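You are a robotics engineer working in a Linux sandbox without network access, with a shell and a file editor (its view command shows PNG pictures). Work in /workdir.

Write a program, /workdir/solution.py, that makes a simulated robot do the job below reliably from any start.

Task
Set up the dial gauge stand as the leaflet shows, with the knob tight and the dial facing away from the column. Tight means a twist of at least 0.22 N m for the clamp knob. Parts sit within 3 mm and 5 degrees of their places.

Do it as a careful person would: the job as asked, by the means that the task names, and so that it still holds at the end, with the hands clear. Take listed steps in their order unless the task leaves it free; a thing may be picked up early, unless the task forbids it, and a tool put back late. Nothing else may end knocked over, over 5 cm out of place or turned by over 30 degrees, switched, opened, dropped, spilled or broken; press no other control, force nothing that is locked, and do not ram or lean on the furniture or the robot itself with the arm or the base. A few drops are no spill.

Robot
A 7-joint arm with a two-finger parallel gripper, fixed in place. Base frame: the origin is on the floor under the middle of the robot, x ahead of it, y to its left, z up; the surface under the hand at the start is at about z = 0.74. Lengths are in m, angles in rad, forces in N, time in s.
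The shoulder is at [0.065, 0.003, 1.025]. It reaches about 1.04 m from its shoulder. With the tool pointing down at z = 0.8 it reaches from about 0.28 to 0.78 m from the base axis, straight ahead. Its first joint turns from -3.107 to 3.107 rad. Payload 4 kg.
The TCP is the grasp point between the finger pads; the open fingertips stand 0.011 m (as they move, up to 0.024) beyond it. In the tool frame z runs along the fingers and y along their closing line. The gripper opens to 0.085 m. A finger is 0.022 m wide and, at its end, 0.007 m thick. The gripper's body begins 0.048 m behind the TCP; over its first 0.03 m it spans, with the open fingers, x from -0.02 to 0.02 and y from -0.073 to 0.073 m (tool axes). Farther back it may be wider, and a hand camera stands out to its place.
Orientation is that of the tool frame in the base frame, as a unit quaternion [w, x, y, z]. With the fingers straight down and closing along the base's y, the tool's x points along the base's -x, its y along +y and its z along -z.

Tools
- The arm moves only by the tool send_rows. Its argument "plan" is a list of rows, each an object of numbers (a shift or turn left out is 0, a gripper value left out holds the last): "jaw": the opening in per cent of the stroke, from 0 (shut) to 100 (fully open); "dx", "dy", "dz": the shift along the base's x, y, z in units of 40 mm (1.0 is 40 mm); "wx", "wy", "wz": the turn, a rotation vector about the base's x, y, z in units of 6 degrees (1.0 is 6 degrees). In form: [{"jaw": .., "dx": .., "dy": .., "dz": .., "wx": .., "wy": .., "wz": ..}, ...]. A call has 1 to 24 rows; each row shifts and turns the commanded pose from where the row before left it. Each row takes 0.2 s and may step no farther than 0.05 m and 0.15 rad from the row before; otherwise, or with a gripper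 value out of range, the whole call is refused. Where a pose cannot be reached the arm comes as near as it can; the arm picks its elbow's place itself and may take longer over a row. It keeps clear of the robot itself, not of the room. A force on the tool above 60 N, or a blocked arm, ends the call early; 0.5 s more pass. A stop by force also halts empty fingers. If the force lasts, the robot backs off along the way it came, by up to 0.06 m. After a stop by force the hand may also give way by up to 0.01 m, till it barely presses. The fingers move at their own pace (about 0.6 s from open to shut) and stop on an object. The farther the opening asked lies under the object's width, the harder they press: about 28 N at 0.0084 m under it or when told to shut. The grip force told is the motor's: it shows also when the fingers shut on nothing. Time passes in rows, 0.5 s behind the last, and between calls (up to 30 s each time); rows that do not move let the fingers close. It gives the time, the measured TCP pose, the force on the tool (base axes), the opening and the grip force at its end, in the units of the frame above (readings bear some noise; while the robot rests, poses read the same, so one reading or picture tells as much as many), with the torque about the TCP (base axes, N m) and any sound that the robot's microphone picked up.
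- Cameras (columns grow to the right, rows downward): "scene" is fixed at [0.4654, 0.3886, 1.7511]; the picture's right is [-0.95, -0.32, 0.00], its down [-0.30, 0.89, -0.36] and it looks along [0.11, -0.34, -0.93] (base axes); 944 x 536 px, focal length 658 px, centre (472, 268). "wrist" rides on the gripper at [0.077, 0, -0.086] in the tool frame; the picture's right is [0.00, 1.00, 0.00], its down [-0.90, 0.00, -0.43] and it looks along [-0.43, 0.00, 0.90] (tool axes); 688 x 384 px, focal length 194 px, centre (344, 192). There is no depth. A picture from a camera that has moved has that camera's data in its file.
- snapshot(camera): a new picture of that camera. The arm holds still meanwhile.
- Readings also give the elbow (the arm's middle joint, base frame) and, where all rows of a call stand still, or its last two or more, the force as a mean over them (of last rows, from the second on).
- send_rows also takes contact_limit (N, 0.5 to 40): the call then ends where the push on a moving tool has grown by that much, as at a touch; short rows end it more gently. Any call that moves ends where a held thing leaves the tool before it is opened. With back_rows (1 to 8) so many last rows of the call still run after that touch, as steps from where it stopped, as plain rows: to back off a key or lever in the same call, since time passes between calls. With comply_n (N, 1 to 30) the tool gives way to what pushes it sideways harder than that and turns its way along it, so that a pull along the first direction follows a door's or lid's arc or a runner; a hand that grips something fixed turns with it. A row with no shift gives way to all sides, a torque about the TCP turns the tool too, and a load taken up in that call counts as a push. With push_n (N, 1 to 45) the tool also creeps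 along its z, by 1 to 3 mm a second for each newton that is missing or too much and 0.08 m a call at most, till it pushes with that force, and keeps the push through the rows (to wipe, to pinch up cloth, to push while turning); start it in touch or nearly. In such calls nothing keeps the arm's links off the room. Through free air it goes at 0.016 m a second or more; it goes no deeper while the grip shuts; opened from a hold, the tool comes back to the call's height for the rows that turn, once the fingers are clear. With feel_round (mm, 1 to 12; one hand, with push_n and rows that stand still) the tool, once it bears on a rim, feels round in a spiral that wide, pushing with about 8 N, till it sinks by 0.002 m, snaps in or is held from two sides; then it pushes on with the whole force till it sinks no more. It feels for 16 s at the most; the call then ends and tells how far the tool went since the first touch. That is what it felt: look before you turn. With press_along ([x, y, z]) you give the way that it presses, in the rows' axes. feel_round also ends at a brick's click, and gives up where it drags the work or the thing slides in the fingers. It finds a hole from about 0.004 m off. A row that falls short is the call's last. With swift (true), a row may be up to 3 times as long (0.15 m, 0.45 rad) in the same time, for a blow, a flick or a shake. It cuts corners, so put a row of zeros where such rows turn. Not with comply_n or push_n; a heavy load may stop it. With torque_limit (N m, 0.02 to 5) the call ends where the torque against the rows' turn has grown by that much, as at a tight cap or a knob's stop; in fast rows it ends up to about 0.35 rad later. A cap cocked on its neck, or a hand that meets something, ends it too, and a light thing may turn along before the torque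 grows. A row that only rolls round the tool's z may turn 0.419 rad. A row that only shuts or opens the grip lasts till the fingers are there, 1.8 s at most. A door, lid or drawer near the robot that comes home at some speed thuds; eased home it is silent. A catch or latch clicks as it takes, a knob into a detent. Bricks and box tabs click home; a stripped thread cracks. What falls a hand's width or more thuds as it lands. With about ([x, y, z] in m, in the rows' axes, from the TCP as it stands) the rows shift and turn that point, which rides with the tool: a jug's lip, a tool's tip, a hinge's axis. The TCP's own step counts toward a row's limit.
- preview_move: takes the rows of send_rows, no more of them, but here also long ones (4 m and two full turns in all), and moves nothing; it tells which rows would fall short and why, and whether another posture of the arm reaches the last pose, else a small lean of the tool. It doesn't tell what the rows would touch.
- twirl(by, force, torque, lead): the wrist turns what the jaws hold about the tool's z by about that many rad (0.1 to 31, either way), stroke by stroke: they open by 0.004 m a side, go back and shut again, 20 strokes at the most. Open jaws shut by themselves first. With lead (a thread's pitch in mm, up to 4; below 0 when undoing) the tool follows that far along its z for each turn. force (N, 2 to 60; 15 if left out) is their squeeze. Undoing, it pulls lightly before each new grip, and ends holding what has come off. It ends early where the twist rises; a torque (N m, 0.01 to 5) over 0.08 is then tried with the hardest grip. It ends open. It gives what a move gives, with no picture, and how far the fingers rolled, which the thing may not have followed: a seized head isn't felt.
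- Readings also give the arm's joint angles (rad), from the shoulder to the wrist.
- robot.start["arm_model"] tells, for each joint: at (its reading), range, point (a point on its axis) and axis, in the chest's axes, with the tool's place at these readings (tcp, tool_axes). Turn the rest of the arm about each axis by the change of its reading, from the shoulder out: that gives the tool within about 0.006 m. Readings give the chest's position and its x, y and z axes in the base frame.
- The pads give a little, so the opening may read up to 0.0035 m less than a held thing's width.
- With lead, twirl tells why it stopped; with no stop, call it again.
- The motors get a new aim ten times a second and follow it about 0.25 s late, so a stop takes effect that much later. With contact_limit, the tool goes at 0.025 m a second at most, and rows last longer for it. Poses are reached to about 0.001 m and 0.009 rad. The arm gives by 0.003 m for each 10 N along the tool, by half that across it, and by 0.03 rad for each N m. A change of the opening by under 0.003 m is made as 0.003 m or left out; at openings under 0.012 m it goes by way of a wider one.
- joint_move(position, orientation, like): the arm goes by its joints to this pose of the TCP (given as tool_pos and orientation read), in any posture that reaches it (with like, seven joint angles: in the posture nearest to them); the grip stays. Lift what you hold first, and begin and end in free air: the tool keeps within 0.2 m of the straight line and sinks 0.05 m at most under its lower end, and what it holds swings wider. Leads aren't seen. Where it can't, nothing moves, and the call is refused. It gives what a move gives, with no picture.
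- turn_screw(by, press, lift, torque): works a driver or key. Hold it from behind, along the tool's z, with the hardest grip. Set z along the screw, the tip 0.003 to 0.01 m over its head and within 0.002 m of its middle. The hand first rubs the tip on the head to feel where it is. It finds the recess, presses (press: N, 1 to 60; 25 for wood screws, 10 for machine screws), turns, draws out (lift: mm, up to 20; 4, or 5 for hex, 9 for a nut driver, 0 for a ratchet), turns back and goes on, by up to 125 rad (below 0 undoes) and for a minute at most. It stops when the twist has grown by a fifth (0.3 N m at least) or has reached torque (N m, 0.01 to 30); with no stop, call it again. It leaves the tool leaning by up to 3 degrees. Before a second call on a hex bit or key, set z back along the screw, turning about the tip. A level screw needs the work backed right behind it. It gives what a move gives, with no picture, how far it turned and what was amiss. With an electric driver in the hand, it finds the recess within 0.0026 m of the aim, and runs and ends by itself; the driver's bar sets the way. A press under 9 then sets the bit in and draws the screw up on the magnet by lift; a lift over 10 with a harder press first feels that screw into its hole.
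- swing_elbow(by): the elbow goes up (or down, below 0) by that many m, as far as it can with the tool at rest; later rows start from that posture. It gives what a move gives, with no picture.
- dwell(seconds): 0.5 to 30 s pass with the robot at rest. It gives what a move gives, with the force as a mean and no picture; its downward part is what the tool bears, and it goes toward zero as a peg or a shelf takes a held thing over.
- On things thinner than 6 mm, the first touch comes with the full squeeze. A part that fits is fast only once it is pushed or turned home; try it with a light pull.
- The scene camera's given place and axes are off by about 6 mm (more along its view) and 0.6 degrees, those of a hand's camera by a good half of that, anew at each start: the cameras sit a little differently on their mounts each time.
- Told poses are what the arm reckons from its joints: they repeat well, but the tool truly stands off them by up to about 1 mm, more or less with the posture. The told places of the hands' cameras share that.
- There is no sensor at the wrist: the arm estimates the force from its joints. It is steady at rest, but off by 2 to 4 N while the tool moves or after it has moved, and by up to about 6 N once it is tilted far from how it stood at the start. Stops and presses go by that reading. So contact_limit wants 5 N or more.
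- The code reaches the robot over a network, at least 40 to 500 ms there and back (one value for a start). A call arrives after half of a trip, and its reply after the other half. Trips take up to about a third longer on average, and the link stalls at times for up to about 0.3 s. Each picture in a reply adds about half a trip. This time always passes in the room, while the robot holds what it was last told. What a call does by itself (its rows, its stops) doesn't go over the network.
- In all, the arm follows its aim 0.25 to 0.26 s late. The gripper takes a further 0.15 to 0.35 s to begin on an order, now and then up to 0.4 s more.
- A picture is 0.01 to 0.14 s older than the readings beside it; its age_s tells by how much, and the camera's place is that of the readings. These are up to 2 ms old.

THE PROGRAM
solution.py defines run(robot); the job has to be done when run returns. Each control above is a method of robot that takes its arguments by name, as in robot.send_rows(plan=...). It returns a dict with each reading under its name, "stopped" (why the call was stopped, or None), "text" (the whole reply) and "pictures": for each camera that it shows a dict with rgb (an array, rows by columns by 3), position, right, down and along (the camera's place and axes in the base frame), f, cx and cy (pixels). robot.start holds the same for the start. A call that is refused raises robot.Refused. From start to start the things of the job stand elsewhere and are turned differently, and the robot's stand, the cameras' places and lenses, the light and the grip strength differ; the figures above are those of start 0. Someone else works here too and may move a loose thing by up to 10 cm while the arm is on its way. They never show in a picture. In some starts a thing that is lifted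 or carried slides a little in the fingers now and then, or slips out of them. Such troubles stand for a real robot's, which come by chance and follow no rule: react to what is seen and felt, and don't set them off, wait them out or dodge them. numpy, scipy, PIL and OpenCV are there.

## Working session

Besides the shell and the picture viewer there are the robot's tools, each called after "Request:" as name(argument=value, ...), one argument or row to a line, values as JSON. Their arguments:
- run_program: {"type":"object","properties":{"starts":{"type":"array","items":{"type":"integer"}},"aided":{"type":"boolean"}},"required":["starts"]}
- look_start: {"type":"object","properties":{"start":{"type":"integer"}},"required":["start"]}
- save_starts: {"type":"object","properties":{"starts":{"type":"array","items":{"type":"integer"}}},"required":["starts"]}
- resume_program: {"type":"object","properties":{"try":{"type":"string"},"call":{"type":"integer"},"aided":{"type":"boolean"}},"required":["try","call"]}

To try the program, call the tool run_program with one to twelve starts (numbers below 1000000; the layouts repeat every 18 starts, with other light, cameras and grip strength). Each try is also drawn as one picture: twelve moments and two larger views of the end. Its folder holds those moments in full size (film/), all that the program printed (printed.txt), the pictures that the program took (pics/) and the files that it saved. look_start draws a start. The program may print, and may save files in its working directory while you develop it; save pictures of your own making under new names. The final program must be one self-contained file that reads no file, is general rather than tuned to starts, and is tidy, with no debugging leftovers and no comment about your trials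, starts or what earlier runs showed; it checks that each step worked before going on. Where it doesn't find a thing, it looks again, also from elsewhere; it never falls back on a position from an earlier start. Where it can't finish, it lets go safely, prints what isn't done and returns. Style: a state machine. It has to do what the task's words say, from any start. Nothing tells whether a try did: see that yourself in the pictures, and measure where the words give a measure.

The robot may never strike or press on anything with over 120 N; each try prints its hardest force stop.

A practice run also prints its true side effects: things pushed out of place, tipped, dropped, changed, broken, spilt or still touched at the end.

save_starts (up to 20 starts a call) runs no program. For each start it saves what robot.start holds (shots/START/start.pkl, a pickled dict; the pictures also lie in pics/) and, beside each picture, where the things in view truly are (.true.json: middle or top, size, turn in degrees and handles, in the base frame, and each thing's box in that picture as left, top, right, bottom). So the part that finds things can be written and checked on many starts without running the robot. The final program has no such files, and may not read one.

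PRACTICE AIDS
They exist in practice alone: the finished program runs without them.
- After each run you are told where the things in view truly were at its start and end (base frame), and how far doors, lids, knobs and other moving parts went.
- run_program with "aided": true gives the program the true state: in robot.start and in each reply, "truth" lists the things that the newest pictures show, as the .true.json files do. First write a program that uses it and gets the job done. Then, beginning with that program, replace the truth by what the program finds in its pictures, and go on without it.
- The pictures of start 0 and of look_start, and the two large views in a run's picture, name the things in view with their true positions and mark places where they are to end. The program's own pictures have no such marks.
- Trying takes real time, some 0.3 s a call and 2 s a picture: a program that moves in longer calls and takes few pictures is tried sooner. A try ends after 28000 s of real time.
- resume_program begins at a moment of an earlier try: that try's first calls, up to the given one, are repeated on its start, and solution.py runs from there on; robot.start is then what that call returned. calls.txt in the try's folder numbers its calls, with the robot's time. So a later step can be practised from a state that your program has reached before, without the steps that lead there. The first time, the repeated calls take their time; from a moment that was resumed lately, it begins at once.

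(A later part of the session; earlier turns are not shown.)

View /workdir/v/m.png

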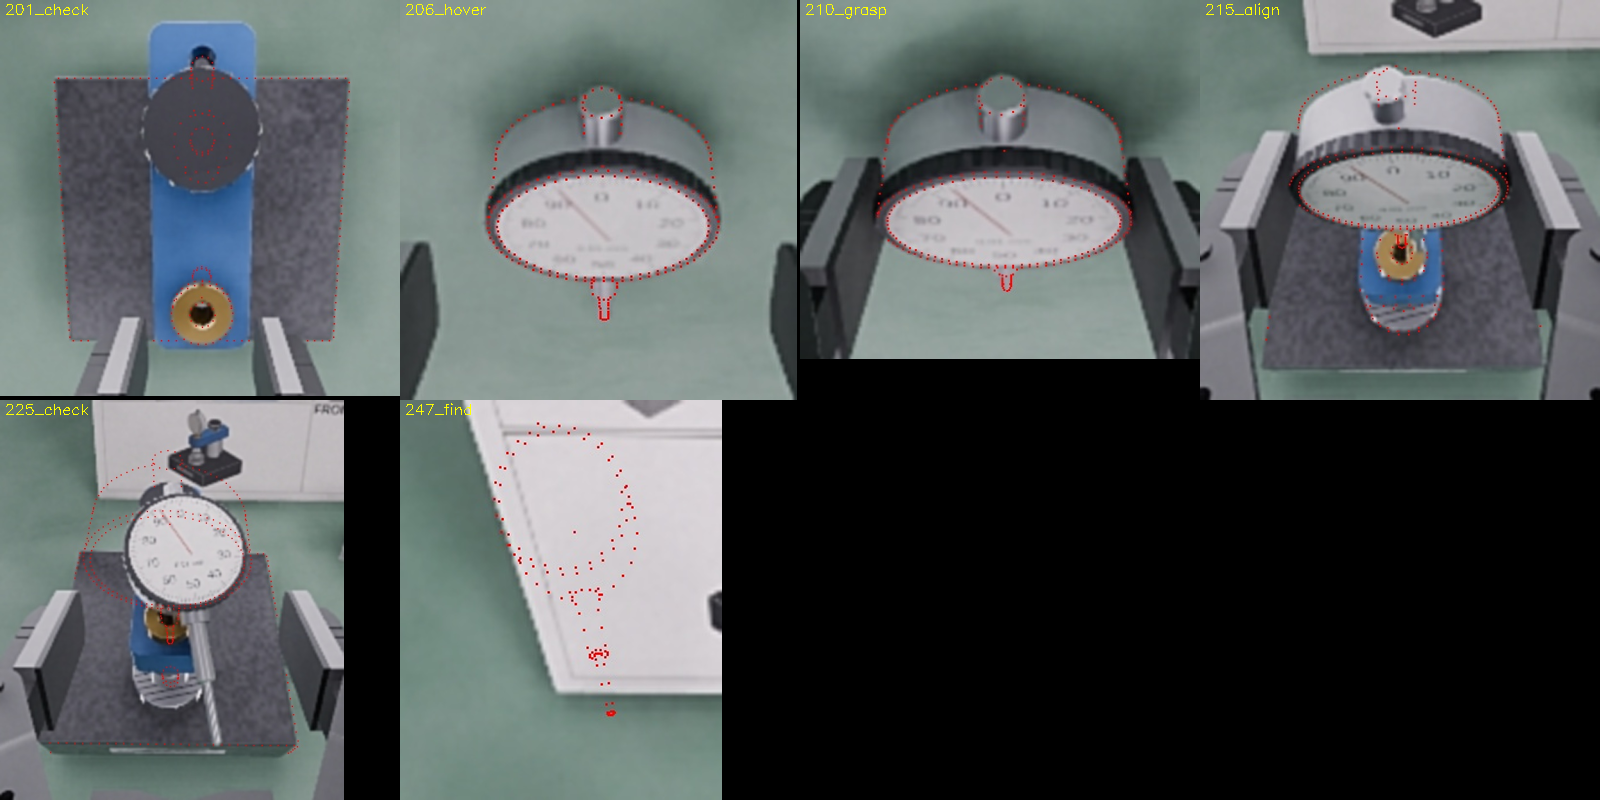

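```bash
cd /workdir && ls && wc -l src/* && cat src/a_geometry.py src/b_things.py
```

```text
build.py
col1.py
dv.py
ed.py
exp.py
geo1.py
geo2.py
geo3.py
geo4.py
geo5.py
lg.sh
lib0.py
mont.py
ov.py
pics
rp.py
runs
shots
solution.py
src
src_v1
start0
t_aim.py
t_det.py
t_fing.py
t_hand.py
t_hand2.py
t_kin.py
t_plan.py
t_slide.py
tr.py
tt.py
v
vis0.py
vis1.py
x1.npy
  181 src/a_geometry.py
  122 src/b_things.py
  338 src/c_vision.py
  108 src/d_arm.py
  169 src/e_plan.py
  457 src/f_job.py
   76 src/z_dev.py
 1451 total
"""Set up the dial gauge stand as its leaflet shows.

The hand camera finds every part by colour and shape and then fits a model of the part to the
edges in the picture. A state machine takes the parts in the leaflet's order: find, plan, pick,
carry, align, seat, check. Lengths are in m, angles in rad, forces in N.
"""
import itertools
from collections import Counter, namedtuple
from enum import Enum

import cv2
import numpy as np
from scipy.spatial.transform import Rotation

# ---------------------------------------------------------------------------- geometry

X, Y, Z = np.eye(3)
FLAT = X + Y
TOOL_DOWN = np.diag([1.0, -1.0, -1.0])


def turn(vector):
    return cv2.Rodrigues(np.asarray(vector, float))[0]


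def turn_vector(matrix):
    return Rotation.from_matrix(matrix).as_rotvec()


def wrap(angle):
    return (angle + np.pi) % (2 * np.pi) - np.pi


def norm(vectors):
    return np.linalg.norm(vectors, axis=-1)


def ramp(values, low, high):
    return np.clip((values - low) / (high - low), 0, 1)


def grid(*axes):
    return np.stack(np.meshgrid(*axes, indexing="ij"), -1).reshape(-1, len(axes))


class Pose:
    """A place p and an orientation R."""

    def __init__(self, p=(0, 0, 0), R=np.eye(3)):
        self.p, self.R = np.array(p, float), np.array(R, float)

    def __mul__(self, other):
        return Pose(self.p + self.R @ other.p, self.R @ other.R)

    def __call__(self, points):
        return np.asarray(points) @ self.R.T + self.p

    def local(self, points):
        return (np.asarray(points) - self.p) @ self.R

    def inverse(self):
        return Pose(-self.p @ self.R, self.R.T)

    def shifted(self, by):
        return Pose(self.p + by, self.R)

    def turned(self, vector, about):
        spin = turn(vector)
        return Pose(about + spin @ (self.p - about), spin @ self.R)

    def nudged(self, step, frame):
        """Shifted by step[:3] and turned by step[3:], in the axes and about the origin of frame."""
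        return self.turned(frame.R @ step[3:], frame.p).shifted(frame.R @ step[:3])


def hand_axes(yaw, lean=0.0):
    """The tool pointing down with its camera toward yaw, then leant so that it points that way."""
    return turn(yaw * Z) @ turn(-lean * Y) @ TOOL_DOWN


def circle(centre, radius, step):
    """Points on a level circle and their tangents."""
    angles = np.linspace(0, 2 * np.pi, max(12, int(2 * np.pi * radius / step)), endpoint=False)
    out = np.c_[np.cos(angles), np.sin(angles), 0 * angles]
    return centre + radius * out, np.cross(Z, out)


def segment(a, b, step):
    """Points on a straight line and their tangents."""
    count = max(2, int(norm(b - a) / step))
    share = (np.arange(count)[:, None] + 0.5) / count
    return a + share * (b - a), np.tile((b - a) / norm(b - a), (count, 1))


class Solid:
    """A box, or a cylinder about its z, with a tone that names its colour."""

    def __init__(self, pose, half, is_round, tone=None):
        self.pose, self.half, self.is_round, self.tone = pose, np.array(half), is_round, tone

    def placed(self, pose):
        return Solid(pose * self.pose, self.half, self.is_round, self.tone)

    def distance(self, points):
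        local = np.abs(self.pose.local(points))
        if self.is_round:
            over = np.stack([norm(local[..., :2]), local[..., 2]], -1) - self.half[1:]
        else:
            over = local - self.half
        return norm(np.maximum(over, 0)) + np.minimum(over.max(-1), 0)

    def hides(self, eye, points, grown=-3e-4):
        """Which of the points lie in or behind the solid, as seen from eye."""
        start, half = self.pose.local(eye), self.half + grown
        way = self.pose.local(points) - start + 1e-12
        a, b = (-half - start) / way, (half - start) / way
        enter, leave = np.minimum(a, b).max(-1), np.maximum(a, b).min(-1)
        if self.is_round:
            square = (way[..., :2] ** 2).sum(-1)
            middle = -way[..., :2] @ start[:2] / square
            reach = np.sqrt(np.maximum(middle ** 2 - (start[:2] @ start[:2] - half[0] ** 2) / square, 0))
            enter, leave = np.maximum(enter, middle - reach), np.minimum(leave, middle + reach)
        return (enter < leave) & (enter < 1) & (leave > 0)

    def edges(self, eye, step):
        """The solid's edges and, for a cylinder, the two flanks that eye sees as its outline."""
        radius, height = self.half[0], self.half[2] * Z
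        if self.is_round:
            start = self.pose.local(eye)
            spread = np.arccos(min(1, radius / (norm(start[:2]) + 1e-9)))
            flanks = [turn((np.arctan2(start[1], start[0]) + side * spread) * Z) @ X * radius
                      for side in (-1, 1)]
            curves = [circle(-height, radius, step), circle(height, radius, step)]
            curves += [segment(flank - height, flank + height, step) for flank in flanks]
        else:
            curves = [segment(np.roll([-1, u, v], k) * self.half, np.roll([1, u, v], k) * self.half, step)
                      for k in range(3) for u in (-1, 1) for v in (-1, 1)]
        return [(self.pose(points), tangents @ self.pose.R.T) for points, tangents in curves]

    def skin(self, step):
        """Points all over the surface."""
        axes = [np.linspace(-h, h, int(2 * h / step) + 2) for h in self.half]
        if self.is_round:
            rims = [circle(z * Z, self.half[0], step)[0] for z in axes[2]]
            return self.pose(np.vstack(rims + [np.outer(axes[2][[0, -1]], Z)]))
        points = grid(*axes)
        return self.pose(points[(np.abs(points) > self.half - 1e-9).any(1)])


def block(xs, ys, zs, tone=None):
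    ends = np.sort([xs, ys, zs], axis=1) / 1000
    return Solid(Pose(ends.mean(1)), (ends[:, 1] - ends[:, 0]) / 2, False, tone)


def post(radius, zs, tone=None, x=0):
    return Solid(Pose(np.array([x, 0, np.mean(zs)]) / 1000),
                 np.array([radius, radius, (zs[1] - zs[0]) / 2]) / 1000, True, tone)


def rod(radius, xs, z, tone=None):
    return Solid(Pose(np.array([np.mean(xs), 0, z]) / 1000, turn(np.pi / 2 * Y)),
                 np.array([radius, radius, (xs[1] - xs[0]) / 2]) / 1000, True, tone)


def link(half_width, a, b):
    """A finger's link between the joints a and b, which are given as (y, z)."""
    a, b = np.r_[0, a] / 1000, np.r_[0, b] / 1000
    return Solid(Pose((a + b) / 2, turn(np.arctan2((b - a)[2], (b - a)[1]) * X)),
                 [half_width / 1000, norm(b - a) / 2 + 0.006, 0.0065], False)


def clearance(points, solids):
    """For each set of points (the last axis but one), the least distance to the solids."""
    least = np.full(points.shape[:-2], 1.0)
    low, high = points.reshape(-1, 3).min(0), points.reshape(-1, 3).max(0)
    for solid in solids:
        if norm(solid.pose.p - np.clip(solid.pose.p, low, high)) < norm(solid.half) + 0.04:
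            least = np.minimum(least, solid.distance(points).min(-1))
    return least


# ---------------------------------------------------------------------------- the things

class Thing:
    """A model: solids, and circles (x, z, radius, tone) on their faces, both given in mm.

    The origin lies under the thing as it rests the right way up. period is the turn about the
    vertical after which it looks the same, 0 for a round thing.
    """

    def __init__(self, name, solids, circles=(), period=0.0):
        self.name, self.solids, self.period = name, solids, period
        self.circles = [(np.array([x, 0, z]) / 1000, r / 1000, tone) for x, z, r, tone in circles]
        self.skin = np.vstack([solid.skin(0.008) for solid in solids])
        self.middle = solids[0].pose.p
        self.restings = [Pose()]

    def placed(self, pose):
        return [solid.placed(pose) for solid in self.solids]

    def add(self, other, pose):
        self.solids += other.placed(pose)
        self.skin = np.vstack([self.skin, pose(other.skin)])
        if pose.R[2, 2] > 0.9:
            self.circles += [(pose(centre), radius, tone) for centre, radius, tone in other.circles]

    def shows_yaw(self, pose):
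        return bool(self.period) or abs(pose.R[2, 2]) < 0.9

    def edges(self, eye, step):
        """The points on edges that the thing itself does not hide from eye, and their tangents."""
        curves = [curve for solid in self.solids for curve in solid.edges(eye, step)]
        curves += [circle(centre, radius, step) for centre, radius, _ in self.circles]
        points, tangents = (np.vstack(each) for each in zip(*curves))
        seen = ~np.any([solid.hides(eye, points) for solid in self.solids], 0)
        return points[seen], tangents[seen]


class Part(Thing):
    """A thing to be fitted. Figures are in mm and degrees.

    seat is its place (x, z) on its host, and entry how far above that it first engages. The fingers
    take it by its width at one of the holds (x, z), with their tips one of the depths beyond that.
    tumbles are the turns into the other ways it can lie, and a reversible part fits either way up.
    """

    def __init__(self, name, solids, circles=(), period=0.0, *, host, seat, entry, width, holds, depths,
                 tumbles, reversible=False, axes=np.eye(3)):
        super().__init__(name, solids, circles, period)
        self.host, self.seat = host, Pose(np.array([seat[0], 0, seat[1]]) / 1000, axes)
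        self.entry, self.width, self.depths = entry / 1000, width / 1000, np.array(depths) / 1000
        self.holds = [np.array([x, 0, z]) / 1000 for x, z in holds]
        self.aliases = [Pose()] + [Pose().turned(np.pi * X, self.middle)] * reversible
        for tumble in tumbles:
            tumbled = Pose().turned(np.radians(tumble), self.middle)
            self.restings.append(tumbled.shifted(-tumbled(self.skin)[:, 2].min() * Z))


FULL = 2 * np.pi
STUB_X, COLUMN_X, PIN_X = -32, 28, 54

BASE = Thing("granite base", [
    block((-69.7, 69.7), (-75, 75), (3, 39.6), "granite"), post(5, (39.6, 47.2), "steel", STUB_X),
    post(10, (39.6, 112.2), "steel", COLUMN_X), post(4, (112.2, 120.3), "steel", COLUMN_X),
    post(4, (39.6, 107.2), "steel", PIN_X)], period=FULL)
REST = Thing("gauge rest", [block((-50, 50), (-22, 22), (0, 54), "white")], period=np.pi)
LEAFLET = Thing("leaflet", [Solid(Pose([0.0491, 0, 0.1322], turn(0.349 * Y)), [0.001, 0.21, 0.141],
                                  False, "paper")], period=FULL)
ANVIL = Part("grooved anvil", [post(22, (0, 13.1), "steel")], [(0, 0, 5.3, "hole")],
             host=BASE, seat=(STUB_X, 40), entry=8, width=44, holds=[(0, 7)], depths=(4.5, 3, 1.5, 0, -1.5),
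             tumbles=[])
CYLINDER = Part("setting cylinder", [post(12.5, (0, 19.6), "steel")],
                host=BASE, seat=(STUB_X, 54), entry=0, width=25, holds=[(0, 10), (0, 14)], depths=(6.5, 4, 2, 0),
                tumbles=[90 * Y], reversible=True)
SLEEVE = Part("height sleeve", [post(16, (0, 51.8), "steel")], [(0, z, 10.4, "hole") for z in (0, 51.8)],
              host=BASE, seat=(COLUMN_X, 40), entry=73, width=32, holds=[(0, 36), (0, 26)], depths=(12, 8, 4),
              tumbles=[90 * Y], reversible=True)
BRACKET = Part("gauge bracket", [block((-76, 38), (-18, 18), (0, 21.6), "blue")],
               [(x, z, r, "hole") for x, r in ((0, 10.3), (26, 4.2), (-60, 7.1)) for z in (0, 21.6)], FULL,
               host=BASE, seat=(COLUMN_X, 92), entry=21, width=36, holds=[(x, 11) for x in (-8, -20, 8, -35, -50)],
               depths=(7.5, 5, 2.5), tumbles=[], reversible=True)
KNOB = Part("clamp knob", [post(17.3, (9, 21.8), "black"), post(11.5, (0, 9), "black")],
            host=BASE, seat=(COLUMN_X, 114), entry=7, width=36, holds=[(0, 15.5)], depths=(9, 6, 3),
            tumbles=[57 * Y, 90 * Y, 180 * Y])
BUSH = Part("flanged bush", [post(11, (20, 27.8), "brass"), post(7, (0, 20), "brass")], [(0, 27.8, 4.5, "hole")],
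            host=BRACKET, seat=(-60, 2), entry=20, width=22, holds=[(0, 24)], depths=(2, 0.5, -1),
            tumbles=[78.7 * Y, 180 * Y])
GAUGE = Part("dial gauge", [
    post(27.6, (0, 19.7), "white"), rod(4, (20, 55.5), 9.5, "rod"), rod(1.5, (55.5, 80), 9.5, "rod"),
    rod(4, (-37, -20), 9.5, "rod"), rod(6, (20, 32), 9.5, "rod")], [(0, 19.7, 25.4, "white")], FULL,
    host=BRACKET, seat=(-50.5, 62), entry=48, width=55.4, holds=[(0, 10)], depths=(7, 5, 3, 1),
    tumbles=[], axes=np.array([-Z, -Y, -X]).T)
PARTS = [ANVIL, CYLINDER, SLEEVE, BRACKET, KNOB, BUSH, GAUGE]


def fingertip(opening):
    """How far the fingertips stand beyond the TCP: they swing forward as they shut."""
    return 0.011 + np.sqrt(0.05715 ** 2 - (opening / 2 - 0.005) ** 2) - 0.0431


def gripper(opening):
    """The fingers, their links and the palm as solids in the tool frame."""
    gap, tip = 500 * opening, 1000 * fingertip(opening)
    solids = [block((-19, 19), (-24, 24), (-80, -49))]
    for side in (-1, 1):
        inner, outer = np.array([side * (gap + 7.5), tip - 44.5]), np.array([side * (gap + 25.5), tip - 51])
        crank = np.array([side * 62, -87 + 1.7 * (tip - 11)])
        solids += [block((-11.2, 11.2), (side * gap, side * (gap + 7.5)), (tip - 38, tip)),
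                   block((-8, 8), (side * (gap + 7), side * (gap + 13)), (tip - 38, tip - 12)),
                   link(19.5, inner, [side * 13, -77.5]), link(8, inner, outer), link(14, outer, crank)]
    return solids


HAND_BODY = [post(43, (-200, -80)), post(50, (-360, -200)), block((62, 105), (-17, 17), (-123, -77)),
             block((0, 99), (-48, 48), (-166, -127)), block((-61, -30), (-26, 26), (-136, -80))]
HAND_BODY_SKIN = np.vstack([solid.skin(0.02) for solid in HAND_BODY])


def hand_skin(opening):
    """Points all over the hand, in the tool frame."""
    return np.vstack([solid.skin(0.012) for solid in gripper(opening)] + [HAND_BODY_SKIN])
```

```bash
cd /workdir && cat src/c_vision.py
```

```text
# ---------------------------------------------------------------------------- vision

CAMERA_ON_TOOL = Pose([0.0773, 0.0, -0.0858], turn(-0.445 * Y) @ np.array([[0, -1, 0], [1, 0, 0], [0, 0, 1]]))


class View:
    """A picture of the hand camera. mount is the camera's error on its mount, shared by all views."""

    def __init__(self, picture, mount, tool, opening):
        axes = np.array([picture["right"], picture["down"], picture["along"]], float).T
        self.told = Pose(picture["position"], Rotation.from_matrix(axes).as_matrix())
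        self.focal, self.centre = picture["f"], np.array([picture["cx"], picture["cy"]]) - 0.5
        self.mount, self.tool = mount, tool
        rgb = np.asarray(picture["rgb"], np.float32)
        self.size = np.array(rgb.shape[1::-1])
        self.image = cv2.GaussianBlur(rgb * (140 / max(np.median(rgb), 1)), (0, 0), 0.6)
        self.fingers = [solid.placed(tool) for solid in gripper(opening)]
        self.free = ~self.covered(self.fingers + [HAND_BODY[0].placed(tool)], 3)
        self.tones = self.find_tones()

    @property
    def camera(self):
        return self.told * Pose(self.mount[:3], turn(self.mount[3:]))

    def pixels(self, points, camera=None):
        local = (camera or self.camera).local(points)
        return self.centre + self.focal * local[..., :2] / np.maximum(local[..., 2:], 0.004)

    def sample(self, image, pixels, order=cv2.INTER_LINEAR):
        """The image at these pixels, 0 outside."""
        flat = np.clip(pixels, -9, 9999).astype(np.float32).reshape(-1, 2)
        rows = np.resize(flat, (len(flat) // 1024 + 1, 1024, 2))
        values = cv2.remap(image, rows[..., 0], rows[..., 1], order).reshape(-1, *image.shape[2:])
        return values[:len(flat)].reshape(pixels.shape[:-1] + image.shape[2:])

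    def covered(self, solids, margin):
        """The pixels that these solids cover."""
        mask = np.zeros(self.size[::-1], np.uint8)
        camera = self.camera
        for solid in solids:
            points = solid.skin(0.008 if solid.is_round else 0.03)
            points = points[camera.local(points)[:, 2] > 0.015]
            if len(points) > 2:
                cv2.fillConvexPoly(mask, cv2.convexHull(np.rint(self.pixels(points)).astype(np.int32)), 1)
        return cv2.dilate(mask, np.ones((2 * margin + 1,) * 2, np.uint8)) > 0

    def find_tones(self):
        """For each tone, how well each pixel fits it, judged against the green bench around it."""
        log = np.log(cv2.GaussianBlur(self.image, (0, 0), 0.6) + 8)
        red, green, blue = log.transpose(2, 0, 1)
        colour = np.dstack([log.mean(2), green - (red + blue) / 2, blue - red])
        calm = cv2.GaussianBlur(colour, (0, 0), 2)
        neutral = np.median(calm[..., 1][~self.free])
        green = max(np.percentile(calm[..., 1][self.free], 75) - neutral, 0.04)
        greenest = self.free & (calm[..., 1] > neutral + 0.45 * green)
        usual = np.median(calm[greenest], 0) if greenest.any() else np.array([5, neutral + green, 0])
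        bench = (greenest & (np.abs(calm[..., 2] - usual[2]) < 0.12)).astype(np.float32)[..., None]

        def around(image):
            small = cv2.resize(image, None, fx=1 / 8, fy=1 / 8, interpolation=cv2.INTER_AREA)
            return cv2.resize(cv2.GaussianBlur(small, (0, 0), 3), tuple(self.size.tolist()))

        local = (around(calm * bench) + 0.01 * usual) / (around(bench)[..., None] + 0.01)
        light, greener, bluer = (colour - local).astype(np.float32).transpose(2, 0, 1)
        is_blue, is_brass = ramp(bluer, 0.17, 0.3), ramp(-bluer, 0.15, 0.25)
        plain = (1 - is_blue) * (1 - is_brass)
        grey = ramp(-greener / np.maximum(local[..., 1] - neutral, 0.04), 0.3, 0.62).astype(np.float32)
        bench = plain * (1 - grey) * ramp(light, -1.1, -0.8) * ramp(-light, -0.3, -0.18)
        return {"bench": bench, "blue": is_blue, "brass": is_brass, "hole": ramp(-light, 0.1, 0.4),
                "black": plain * (1 - bench) * ramp(-light, 0.15, 0.45),
                "granite": plain * (1 - bench) * ramp(-light, -0.25, 0.0),
                "steel": plain * (1 - bench) * ramp(light, -0.5, -0.25),
                "white": plain * (1 - bench) * ramp(light, 0.0, 0.2),
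                "rod": np.maximum(1 - bench, ramp(np.abs(light), 0.1, 0.25)), "paper": 1 - bench}

    def seen_edges(self, thing, pose, blockers, step):
        """The thing's edge points (in its own frame) and tangents that this view can show."""
        eye = self.camera.p
        points, tangents = thing.edges(pose.local(eye), step)
        placed = pose(points)
        pixels = self.pixels(placed)
        seen = ((pixels > 6) & (pixels < self.size - 7)).all(1) & (self.camera.local(placed)[:, 2] > 0.02)
        for solid in self.fingers + list(blockers):
            seen &= ~solid.hides(eye, placed, 0.0006)
        along = self.pixels(pose(points + 1e-4 * tangents)) - pixels
        seen &= norm(along) * norm(placed - eye) > 0.3e-4 * self.focal
        return points[seen], tangents[seen]

    def normals(self, points, tangents):
        along = self.pixels(points + 1e-4 * tangents) - self.pixels(points)
        return along[..., ::-1] * [-1, 1] / (norm(along)[..., None] + 1e-12)

    def nearest_edges(self, points, tangents, reach):
        """Where the picture has an edge across each point, that way across, and how clear it is."""
        pixels, normals = self.pixels(points), self.normals(points, tangents)
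        offsets = np.arange(-reach - 1, reach + 1.01, 0.25)
        line = pixels[:, None] + offsets[:, None] * normals[:, None]
        profile = sum(self.sample(self.image, line + k * normals[:, None, ::-1] * [1, -1], cv2.INTER_CUBIC)
                      for k in (-1, 0, 1)) / 3
        slope = norm(profile[:, 4:] - profile[:, :-4])
        before, here, after, offsets = slope[:, :-2], slope[:, 1:-1], slope[:, 2:], offsets[3:-3]
        merit = here * (here >= before) * (here > after) * np.exp(-0.5 * (offsets / reach) ** 2)
        best = np.arange(len(points)), merit.argmax(1)
        bend = np.minimum((before - 2 * here + after)[best], -1e-6)
        found = offsets[best[1]] + 0.125 * (before - after)[best] / bend
        return pixels + found[:, None] * normals, normals, (merit[best] > 0) * ramp(here[best], 3, 15)

    def edge_match(self, points, tangents):
        """How well the picture's edges follow each set of points, from 0 to 1."""
        pixels, normals = self.pixels(points), self.normals(points, tangents)
        across = norm(self.sample(self.image, pixels + normals) - self.sample(self.image, pixels - normals))
        beside = normals[..., ::-1] * [1, -1]
        along = norm(self.sample(self.image, pixels + beside) - self.sample(self.image, pixels - beside))
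        return (np.maximum(across - along, 0) / (across + 15)).mean(-1)


def fit(views, thing, pose, spread, frame=None, blockers=(), reaches=(4, 3, 2, 1.5, 1.5), mount_spread=None):
    """Fit the thing's edges to the views; return its pose and the share of edge points that agree.

    spread tells how far the pose may be off in the six ways of frame (0 holds one fast). With
    mount_spread, the camera's mount is fitted too.
    """
    frame = frame or Pose(pose(thing.middle))
    spread = np.r_[spread, np.zeros(6) if mount_spread is None else mount_spread]
    free = np.flatnonzero(spread)
    mount, change, share = views[0].mount, np.zeros(12), 0.0
    first_mount = mount.copy()
    for reach in reaches:
        now, matches = pose.nudged(change[:6], frame), []
        for view in views:
            step = 2.5 * norm(now.p - view.camera.p) / view.focal
            points, tangents = view.seen_edges(thing, now, blockers, step)
            if len(points):
                matches.append((view, points) + view.nearest_edges(now(points), tangents @ now.R.T, reach))
        if sum(len(match[1]) for match in matches) < 10:
            return now, 0.0

        def misses(trial):
            moved, shifted = pose.nudged(trial[:6], frame), first_mount + trial[6:]
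            on_mount = Pose(shifted[:3], turn(shifted[3:]))
            return np.concatenate([((view.pixels(moved(points), view.told * on_mount) - found) * normals).sum(1)
                                   for view, points, found, normals, _ in matches])

        clear = np.concatenate([match[4] for match in matches])
        miss, step = misses(change), np.zeros(len(free))
        slopes = np.array([misses(change + 1e-6 * np.eye(12)[k]) - miss for k in free]).T / 1e-6
        for _ in range(8):
            weight = clear / (1 + ((miss + slopes @ step) / (0.3 * reach)) ** 2) ** 2 / 0.5 ** 2
            step = -np.linalg.solve(slopes.T * weight @ slopes + np.diag(spread[free] ** -2.0),
                                    slopes.T @ (weight * miss) + change[free] / spread[free] ** 2)
        change[free] += step
        mount[:] = first_mount + change[6:]
        share = np.mean((np.abs(miss + slopes @ step) < 0.7) * ramp(clear, 0, 0.3))
    return pose.nudged(change[:6], frame), share


def best_match(views, thing, pose, steps, frame, blockers=()):
    """The pose, nudged by that one of the steps with which the views show its edges best."""
    poses = [pose.nudged(step, frame) for step in steps]
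    merits = -1e-3 * norm(steps)
    for view in views:
        points, tangents = view.seen_edges(thing, pose, blockers, 3 * norm(pose.p - view.camera.p) / view.focal)
        if len(points):
            merits += len(points) * view.edge_match(np.array([each(points) for each in poses]),
                                                    np.array([tangents @ each.R.T for each in poses]))
    return poses[merits.argmax()]


def follow(views, thing, pose, blockers, reach=0.004):
    """Fit a resting thing that lies within reach of this pose; return its pose and the share as fit does."""
    frame = Pose(pose(thing.middle))
    views = closest_views(views, frame.p, 2)
    shifts = np.arange(-reach, reach + 1e-6, 0.001)
    yaws = np.linspace(-0.15, 0.15, 11) if thing.shows_yaw(pose) else [0]
    pose = best_match(views, thing, pose, grid(shifts, shifts, [0], [0], [0], yaws), frame, blockers)
    return fit(views, thing, pose, [0.002, 0.002, 0, 0, 0, 0.2 * max(yaws)], blockers=blockers,
               reaches=(2.5, 2, 1.5, 1.5))


class Outline:
    """The edges of a part just where one view shows them: a model by which small slides can be told."""

    def __init__(self, view, part, pose, blockers):
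        points, tangents = view.seen_edges(part, pose, blockers, 2 * norm(pose.p - view.camera.p) / view.focal)
        if len(points):
            found, _, clear = view.nearest_edges(pose(points), tangents @ pose.R.T, 2)
            local = view.camera.local(pose(points))
            local[:, :2] = (found - view.centre) / view.focal * local[:, 2:]
            points, tangents = pose.local(view.camera(local))[clear > 0.5], tangents[clear > 0.5]
        self.points, self.tangents = points, tangents

    def edges(self, eye, step):
        return self.points, self.tangents


class Pattern:
    """How a thing looks from above as it rests: points that show its tones, and points around it."""

    def __init__(self, thing, resting):
        self.thing, self.resting = thing, resting
        self.period = thing.period or FULL * thing.shows_yaw(resting)
        skin = resting(thing.skin)
        low, high = skin.min(0), skin.max(0)
        self.step = max(0.0025, np.sqrt(np.prod((high - low)[:2])) / 16)
        plan = grid(*[np.arange(low[k] - 0.012, high[k] + 0.012, self.step / 2) for k in (0, 1)])
        heights = np.linspace(low[2], high[2], 40)
        columns = np.dstack([np.repeat(plan[:, None], len(heights), 1), np.tile(heights, (len(plan), 1))])
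        top, foot, gap = -np.ones(len(plan)), np.ones(len(plan)), np.ones(len(plan))
        tones = np.full(len(plan), "", object)
        for solid in thing.placed(resting):
            distance = solid.distance(columns)
            inside = distance < 1e-4
            highest = np.where(inside, heights, -1).max(1)
            tones[highest > top] = solid.tone
            top, foot = np.maximum(top, highest), np.minimum(foot, np.where(inside, heights, 1).min(1))
            gap = np.minimum(gap, distance.min(1))
        points = np.c_[plan, top]
        for centre, radius, tone in thing.circles:
            tones[(norm(resting.local(points) - centre) < radius) & (resting.R[2, 2] ** 2 > 0.9)] = tone
        shuffled = np.random.default_rng(0).permutation
        inner = np.flatnonzero(top >= 0)
        self.inner = []
        for tone in sorted(set(tones[inner])):
            chosen = shuffled(inner[tones[inner] == tone])
            self.inner.append((tone, points[chosen[:max(12, int(60 * len(chosen) / len(inner)))]]))
        self.inner.sort(key=lambda group: -len(group[1]))
        outer = shuffled(np.flatnonzero((gap > 0.002) & (gap < 0.004 + self.step / 2)))[:48]
        nearest = inner[norm(plan[outer, None] - plan[inner]).argmin(1)]
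        self.outer, self.outward = plan[outer], plan[outer] - plan[nearest]
        self.heights = foot[nearest], top[nearest]

    def score(self, views, masks, places, level, ground):
        """How well the views show the thing at each place (x, y, yaw), with the tone ground around it."""
        cos, sin = np.cos(places[:, 2:]), np.sin(places[:, 2:])

        def spun(points):
            return np.dstack([cos * points[:, 0] - sin * points[:, 1], sin * points[:, 0] + cos * points[:, 1]])

        def placed(points, heights):
            flat = spun(points) + places[:, None, :2]
            return np.dstack([flat, np.broadcast_to(level + heights, flat.shape[:2])])

        inner = [(tone, placed(points, points[:, 2])) for tone, points in self.inner]
        sums, shown = np.zeros((2, 2, len(places))), np.zeros(len(places))
        for view, mask in zip(views, masks):
            way = np.c_[places[:, :2], np.full(len(places), level)] - view.camera.p
            steep = -way[:, 2] / norm(way)
            near = steep > 0.5
            if not near.any():
                continue

            def seen(tone, points):
                return view.sample(np.dstack([tone * mask, mask]), view.pixels(points[near])).sum(1).T

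            facing = (spun(self.outward) * way[:, None, :2]).sum(2) < 0
            around = view.tones[ground] if ground else 1 - view.tones[self.inner[0][0]]
            inside = sum(seen(view.tones[tone], points) for tone, points in inner)
            outside = seen(around, placed(self.outer, np.where(facing, *self.heights)))
            sums[:, :, near] += np.array([inside, outside]) * steep[near] ** 4
            shown[near] = np.maximum(shown[near], inside[1] / sum(points.shape[1] for _, points in inner))
        return np.prod(sums[:, 0] / (sums[:, 1] + 1e-6), 0) * ramp(shown, 0.35, 0.7)

    def likely_places(self, views, masks, level, ground, centre, radius):
        """The places around centre that are worth scoring: the thing's main tone with ground near it."""
        tone, points = self.inner[0]
        anchor = points.mean(0)
        spots = grid(*[np.arange(c - radius, c + radius, self.step) for c in centre[:2]], [level + anchor[2]])
        spots = spots[norm((spots - centre)[:, :2]) <= radius]
        rim = circle(0, norm(self.outer - anchor[:2]).max(), 1)[0]
        worth = np.zeros(len(spots), bool)
        for view, mask in zip(views, masks):
            way = spots - view.camera.p
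            nearby = cv2.blur(view.tones[tone] * mask, (7, 7))
            hits = np.flatnonzero((way[:, 2] < -0.5 * norm(way)) & (view.sample(nearby, view.pixels(spots)) > 0.3))
            if ground and len(hits):
                hits = hits[view.sample(view.tones[ground], view.pixels(spots[hits, None] + rim)).mean(1) > 0.3]
            worth[hits] = True
        yaws = np.arange(0, self.period, np.pi / 12) if self.period else np.zeros(1)
        return np.vstack([np.c_[(spots[worth] - turn(yaw * Z) @ anchor)[:, :2], np.full(worth.sum(), yaw)]
                          for yaw in yaws])

    def search(self, views, known, level, ground, centre, radius):
        """The thing's likeliest pose around centre, and its merit from 0 to 1. known are other solids."""
        masks = [(view.free & ~view.covered(known, 1)).astype(np.float32) for view in views]
        places = self.likely_places(views, masks, level, ground, centre, radius)
        scores = np.concatenate([self.score(views, masks, some, level, ground)
                                 for some in np.array_split(places, len(places) // 4000 + 1)])
        best = 0.0, None
        for _ in range(4):
            if not len(scores) or scores.max() < max(0.25, 0.8 * best[0]):
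                break
            place = places[scores.argmax()]
            scores[(norm(places[:, :2] - place[:2]) < 0.02) & (np.abs(wrap(places[:, 2] - place[2])) < 0.6)] = 0
            steps = np.linspace(-1, 1, 5)
            finer = place + grid(steps * self.step, steps * self.step, steps * 0.18 if self.period else [0])
            place = finer[self.score(views, masks, finer, level, ground).argmax()]
            pose = Pose([*place[:2], level], turn(place[2] * Z)) * self.resting
            pose, share = follow(views, self.thing, pose, known)
            flat = pose * self.resting.inverse()
            place = np.array([[*flat.p[:2], np.arctan2(flat.R[1, 0], flat.R[0, 0])]])
            merit = self.score(views, masks, place, level, ground)[0] * (0.5 + 0.5 * ramp(share, 0.2, 0.8))
            best = max(best, (merit, pose), key=lambda entry: entry[0])
        return best


def closest_views(views, point, count):
    """The views that show the point best: from near, and clear of the fingers."""
    def shows(view):
        near = view.pixels(point + circle(0, 0.02, 1)[0])
        return (view.sample(view.free.astype(np.float32), near).mean() + 0.01) / norm(point - view.camera.p) ** 2

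    ranked = sorted(views, key=shows, reverse=True)[:count]
    return [view for view in ranked if shows(view) > 0.5 * shows(ranked[0])]


def find_leaflet(views, level, base):
    """The pose of the leaflet that stands behind the base, by the bench in front of it and beside it."""
    up = LEAFLET.solids[0].pose.R[:, 2]
    across = np.outer(np.linspace(-0.2, 0.2, 11), Y)
    ends = [np.outer([0.02, 0.05, 0.08], up) + side * Y for side in (-1, 1)]
    groups = [("paper", across + 0.015 * up), ("bench", across - 0.012 * X)]
    groups += [(tone, end * [1, half, 1]) for end in ends for tone, half in (("paper", 0.2), ("bench", 0.225))]
    best = 0.4, None
    feet = grid(base[0] + np.arange(0.06, 0.4, 0.008), base[1] + np.arange(-0.3, 0.3, 0.012), [level])
    for yaw in np.arange(-0.7, 0.71, 0.05):
        score = np.ones(len(feet))
        for tone, points in groups:
            points = feet[:, None] + points @ turn(yaw * Z).T
            sums = sum(view.sample(np.dstack([view.tones[tone] * view.free, view.free]), view.pixels(points)).sum(1)
                       for view in views)
            score *= sums[:, 0] / (sums[:, 1] + 0.1)
        best = max(best, (score.max(), Pose(feet[score.argmax()], turn(yaw * Z))), key=lambda entry: entry[0])
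    if best[1] is None:
        return None
    return fit(closest_views(views, best[1].p, 3), LEAFLET, best[1], [0.01, 0.01, 0, 0, 0, 0.05],
               reaches=(8, 5, 3, 2))[0]
```

```bash
cd /workdir && cat src/d_arm.py src/e_plan.py
```

```text
# ---------------------------------------------------------------------------- the arm

def rows_for(shift, spin, step):
    count = int(max(norm(shift) / step, norm(spin) / 0.12)) + 1
    values = np.r_[shift / 0.04, np.degrees(spin) / 6] / count
    return [dict(zip(("dx", "dy", "dz", "wx", "wy", "wz"), values.tolist()))] * count


class Arm:
    """The robot's controls in terms of poses, and a model of its joints with the elbow up."""

    def __init__(self, robot):
        self.robot, self.reading = robot, robot.start
        model = robot.start["arm_model"]
        points = np.array(model["point"] + [model["tcp"]]) + robot.start["chest position"]
        self.shoulder = np.r_[points[0, :2], points[1, 2]]
        self.links = norm(np.diff(points[1::2], axis=0))
        self.mount = np.zeros(6)
        self.aim = self.tool            # the commanded pose, from which rows go on

    @property
    def tool(self):
        return Pose(self.reading["tool_pos"], Rotation.from_quat(np.roll(self.reading["orientation"], -1)).as_matrix())

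    @property
    def opening(self):
        return self.reading["width"]

    @property
    def force(self):
        return np.array(self.reading["force"])

    def tool_at(self, joints):
        upper = turn(joints[0] * Z) @ turn(joints[1] * Y)
        fore = upper @ turn(-joints[2] * Z) @ turn(joints[3] * Y)
        hand = fore @ turn(-joints[4] * Z) @ turn(joints[5] * Y) @ turn((np.pi - joints[6]) * Z)
        return Pose(self.shoulder + self.links @ [upper[:, 2], fore[:, 2], hand[:, 2]], hand)

    def joints_for(self, tool):
        upper, fore, hand = self.links
        wrist = tool.p - hand * tool.R[:, 2] - self.shoulder
        elbow = np.arccos(np.clip((wrist @ wrist - upper ** 2 - fore ** 2) / (2 * upper * fore), -1, 1))
        swing = np.arctan2(wrist[1], wrist[0])
        lift = np.arctan2(norm(wrist[:2]), wrist[2]) - np.arctan2(fore * np.sin(elbow), upper + fore * np.cos(elbow))
        rest = (turn(swing * Z) @ turn((lift + elbow) * Y)).T @ tool.R @ turn(np.pi * Z)
        side = 1 if rest[0, 2] >= 0 else -1
        return np.array([swing, lift, 0, elbow, -np.arctan2(side * rest[1, 2], side * rest[0, 2]),
                         side * np.arccos(np.clip(rest[2, 2], -1, 1)),
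                         -np.arctan2(side * rest[2, 1], -side * rest[2, 0])])

    def strain(self, tool):
        """How awkward the pose is for the arm: near 0 at ease, infinite out of reach."""
        _, _, _, elbow, _, bend, roll = np.abs(self.joints_for(tool))
        if not (0.15 < elbow < 2.45 and bend < 1.97 and roll < 2.85):
            return np.inf
        return 2 * ramp(-elbow, -0.7, -0.15) + 2 * ramp(-bend, -0.6, -0.1) + 0.1 * roll + ramp(roll, 2.4, 2.85)

    def eased(self, tool):
        """The pose itself or, where it is just out of reach, leant outward a little."""
        axis = np.cross(tool.p, Z) / norm(tool.p[:2])
        leant = (tool.turned(angle * axis, tool.p) for angle in (0, 0.02, 0.04))
        return next((each for each in leant if self.strain(each) < np.inf), tool)

    def swing_path(self, joints, goal):
        """The poses that the tool passes when the arm goes by its joints."""
        last = self.joints_for(goal)
        count = 3 + int(np.abs(last - joints).max() / 0.15 + norm(self.tool_at(joints).p - goal.p) / 0.025)
        return [self.tool_at(each) for each in np.linspace(joints, last, count)]

    def do(self, control, **arguments):
        """Run a control; tell whether it ran to its end."""
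        self.reading = getattr(self.robot, control)(**arguments)
        return not self.reading["stopped"]

    def swing(self, goal):
        """Go to goal by the joints or, where the robot refuses that, along the same path in rows."""
        try:
            done = self.do("joint_move", position=goal.p.tolist(), like=self.joints_for(goal).tolist(),
                           orientation=np.roll(Rotation.from_matrix(goal.R).as_quat(), 1).tolist())
        except self.robot.Refused:
            path = [self.aim] + self.swing_path(np.array(self.reading["joint angles"]), goal)[1:]
            done = self.send([row for a, b in itertools.pairwise(path)
                              for row in rows_for(b.p - a.p, turn_vector(b.R @ a.R.T), 0.03)])
        self.aim = goal if done else self.tool
        return done and norm(self.tool.p - goal.p) < 0.01

    def send(self, rows, **options):
        return all(self.do("send_rows", plan=rows[sent:sent + 24], **options) for sent in range(0, len(rows), 24))

    def shift(self, by, spin=np.zeros(3), step=0.025, **options):
        """Shift and turn the tool in rows of at most step; tell whether it went all the way."""
        done = self.send(rows_for(by, spin, step), **options)
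        share = 1 if done else (self.tool.p - self.aim.p) @ by / (by @ by + 1e-12)
        self.aim = Pose(self.aim.p + share * by, turn(share * spin) @ self.aim.R)
        if "measured one" in (self.reading["stopped"] or "") or norm(self.aim.p - self.tool.p) > 0.008:
            self.aim = self.tool
        return done

    def move(self, goal, **options):
        return self.shift(goal.p - self.aim.p, turn_vector(goal.R @ self.aim.R.T), **options)

    def grip(self, opening):
        self.do("send_rows", plan=[{"jaw": float(np.clip(opening / 0.085 * 100, 0, 100))}])

    def look(self):
        return View(self.robot.snapshot(camera="wrist")["pictures"]["wrist"], self.mount, self.tool, self.opening)


# ---------------------------------------------------------------------------- planning

GAP = 0.012                 # how much wider than a part the fingers open
MARGIN = 0.02               # clearance on the way from place to place
TALLEST = 0.05              # on that way, everything stays above parts that have not been seen
Plan = namedtuple("Plan", "cost pose grip goal")    # the part's pose, the tool in its frame, where it goes


def line(a, b):
    return [a.shifted(share * (b.p - a.p)) for share in np.linspace(0, 1, 2 + int(norm(b.p - a.p) / 0.012))]


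def tilt(pose, upright=1):
    return np.arccos(np.clip(upright * pose.R[2, 2], -1, 1))


class Bench:
    """What is known of the bench, its level and the place of each thing, and the ways over it."""

    def __init__(self, arm):
        self.arm, self.level, self.places = arm, 0.74, {}

    def solids(self, *without):
        return [solid for thing, pose in self.places.items() if thing not in without for solid in thing.placed(pose)]

    def seat(self, part):
        return (self.places[part.host] if part.host in self.seated() else self.seat(part.host)) * part.seat

    def seated(self):
        """The base and the parts that sit in their places on it."""
        things = [BASE] if BASE in self.places else []
        for part in PARTS:
            if part.host in things and part in self.places:
                off = (self.places[part.host] * part.seat).inverse() * self.places[part]
                if norm(off.p) < 0.0027 and (norm(turn_vector(off.R)) if part.period else tilt(off)) < 0.07:
                    things.append(part)
        return things

    def stand(self):
        """One model of the base with the parts on it."""
        stand = Thing("stand", list(BASE.solids), period=FULL)
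        for part in self.seated()[1:]:
            stand.add(part, self.places[BASE].inverse() * self.places[part])
        return stand

    def move_stand(self, pose):
        for part in self.seated()[1:]:
            self.places[part] = pose * self.places[BASE].inverse() * self.places[part]
        self.places[BASE] = pose

    def room(self, poses, skin, part=None, floor=0.0):
        """The least clearance of the skin at these poses, from the bench and from all but the part."""
        points = np.array([pose(skin) for pose in poses])
        room = min(clearance(points, self.solids(part, LEAFLET)).min(), points[..., 2].min() - self.level - floor)
        if LEAFLET in self.places:
            room = min(room, clearance(points, LEAFLET.placed(self.places[LEAFLET])).min() - 0.012)
        return room

    def is_free(self, tool, skin, part=None):
        return self.arm.strain(tool) < np.inf and self.room([tool], skin, part, TALLEST) > MARGIN

    def route(self, goal, skin, part):
        """Two poses between which the arm can swing, with straight ways from here and to goal, or None."""
        def ways_out(pose):
            inward = -pose.p * FLAT / norm(pose.p[:2])
            least = min(self.room([pose], skin, part) - 0.002, 0.006)
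            for up, back in itertools.product((0, 0.02, 0.04, 0.07, 0.1, 0.14, 0.2), (0, 0.04, 0.12)):
                out = pose.shifted(up * Z + back * inward)
                if self.is_free(out, skin, part) and self.room(line(pose, out), skin, part) > least:
                    yield up + 1.5 * back, out

        start = self.arm.aim
        exits = list(ways_out(start))
        if self.room([start], skin, part, TALLEST) > MARGIN:
            exits.append((0, start))
        pairs = itertools.product(exits, list(ways_out(goal)))
        for (length, out), (_, into) in sorted(pairs, key=lambda pair: 1.2 * pair[0][0] + pair[1][0]):
            joints = self.arm.joints_for(out) if length else np.array(self.arm.reading["joint angles"])
            if self.room(self.arm.swing_path(joints, into), skin, part, TALLEST) > 0.8 * MARGIN:
                return out, into
        return None

    def hover(self, part, pose, grip):
        """The tool drawn back from its grip till the fingertips are clear of the part."""
        points = grip.local(part.skin)
        nearest = points[np.abs(points[:, 0]) < 0.02, 2].min()
        return self.arm.eased(pose * grip * Pose((nearest - 0.012 - fingertip(part.width + GAP)) * Z))

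    def effort(self, tool):
        return self.arm.strain(tool) + tilt(tool, -1)

    def finger_room(self, part, pose, grip):
        """The clearance of the hand as it comes in round the part and shuts."""
        tool, hover = pose * grip, self.hover(part, pose, grip)
        skin = hand_skin(part.width + GAP)
        if self.arm.strain(hover) == np.inf or clearance(tool(skin), part.placed(pose)) < 0.002:
            return 0.0
        return min(self.room([tool], hand_skin(part.width), part), self.room(line(tool, hover), skin, part))

    def plan(self, part, pose, goals):
        """The best way to take the part at pose to one of the goals, or None.

        goals tells for a grip where the part may go, as pairs of an added cost and a pose.
        """
        def grip_at(axes, hold, depth):
            return Pose(hold - (fingertip(part.width) - depth) * axes[:, 2], axes)

        ways = [hand_axes(*way) for way in grid(np.radians(np.arange(0, 360, 180 if part is BRACKET else 15)),
                                                np.radians(np.arange(-180, 180, 7.5)))]
        picks = []
        for start, axes in itertools.product([pose * alias for alias in part.aliases], ways):
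            if start.R[2] @ axes[:, 2] < -0.5 and abs(start.R[2] @ axes[:, 1]) < 0.1:
                picks += [(self.effort(start * grip_at(axes, hold, part.depths[0])) + 0.15 * rank, start, axes, hold)
                          for rank, hold in enumerate(part.holds)]
        best = Plan(np.inf, None, None, None)
        for cost, start, axes, hold in sorted(picks, key=lambda pick: pick[0]):
            if cost >= best.cost:
                break
            for rank, depth in enumerate(part.depths):
                grip = grip_at(axes, hold, depth)
                drops = sorted(((cost + 0.1 * rank + extra + self.effort(goal * grip), goal)
                                for extra, goal in goals(grip)), key=lambda drop: drop[0])
                drops = [drop for drop in drops if drop[0] < best.cost]
                room = self.finger_room(part, start, grip) if drops else 0
                if room > 0.0018:
                    tight = 0.3 * ramp(-room, -0.0024, -0.0018)
                    best = next((Plan(total + tight, start, grip, goal) for total, goal in drops
                                 if total + tight < best.cost and self.finger_room(part, goal, grip) > 0.0015), best)
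        return best if best.grip else None

    def plan_fitting(self, part, pose):
        """The best way to take the part from pose straight to its seat, or None."""
        seat = self.seat(part)
        most_tilt = {GAUGE: 1.6, KNOB: 0.01}.get(part, 0.8)
        falls = (0, 0.004, 0.008) if part is BUSH else (0,)

        def goals(grip):
            tool = seat * grip
            if tilt(tool, -1) > most_tilt:
                return []
            if part.period:
                return [(abs(tool.R[2, 1]), seat)]
            facing = np.arctan2(-grip.R[0, 1], grip.R[1, 1]) + np.pi
            return [(0.5 * abs(yaw) + 100 * fall, seat * Pose(fall * Z, turn((yaw - facing) * Z)))
                    for yaw in (0, -0.5, 0.5, -1, 1, -1.6, 1.6) for fall in falls]

        return self.plan(part, pose, goals)

    def plan_parking(self, part, pose, views):
        """The best way to set the part down on a free spot, as nearly upright as can be, or None."""
        spots = grid(np.arange(0.4, 0.72, 0.02), np.arange(-0.4, 0.5, 0.02), [self.level])
        patch = spots[:, None] + np.vstack([circle(0, radius, 0.03)[0] for radius in (0.03, 0.07)])
        seen = sum(view.sample(np.dstack([view.tones["bench"] * view.free, view.free]), view.pixels(patch)).sum(1)
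                   for view in views)
        room = np.min([solid.distance(spots + 0.01 * Z) for solid in self.solids(part)], 0)
        merit = (np.minimum(room, 0.12) - 0.1 * norm(spots - pose.p) - 0.3 * np.abs(norm(spots[:, :2]) - 0.56)
                 + 0.1 * np.minimum(seen[:, 0] / (seen[:, 1] + 1), 0.85))
        spot = spots[merit.argmax()]
        goals = []
        for resting, yaw in itertools.product(part.restings, np.arange(0, FULL, np.pi / 6)):
            goal = Pose(spot, turn(yaw * Z)) * resting
            goal = goal.shifted((spot - goal(part.middle)) * FLAT)
            if tilt(goal) < max(0.1, tilt(pose) - 0.3) and self.room([goal.shifted(0.012 * Z)], part.skin, part) > 0.01:
                onward = self.plan_fitting(part, goal) if part.period else Plan(3 * tilt(goal), None, None, None)
                if onward:
                    goals.append((onward.cost, goal))
        return self.plan(part, pose, lambda grip: goals)
```

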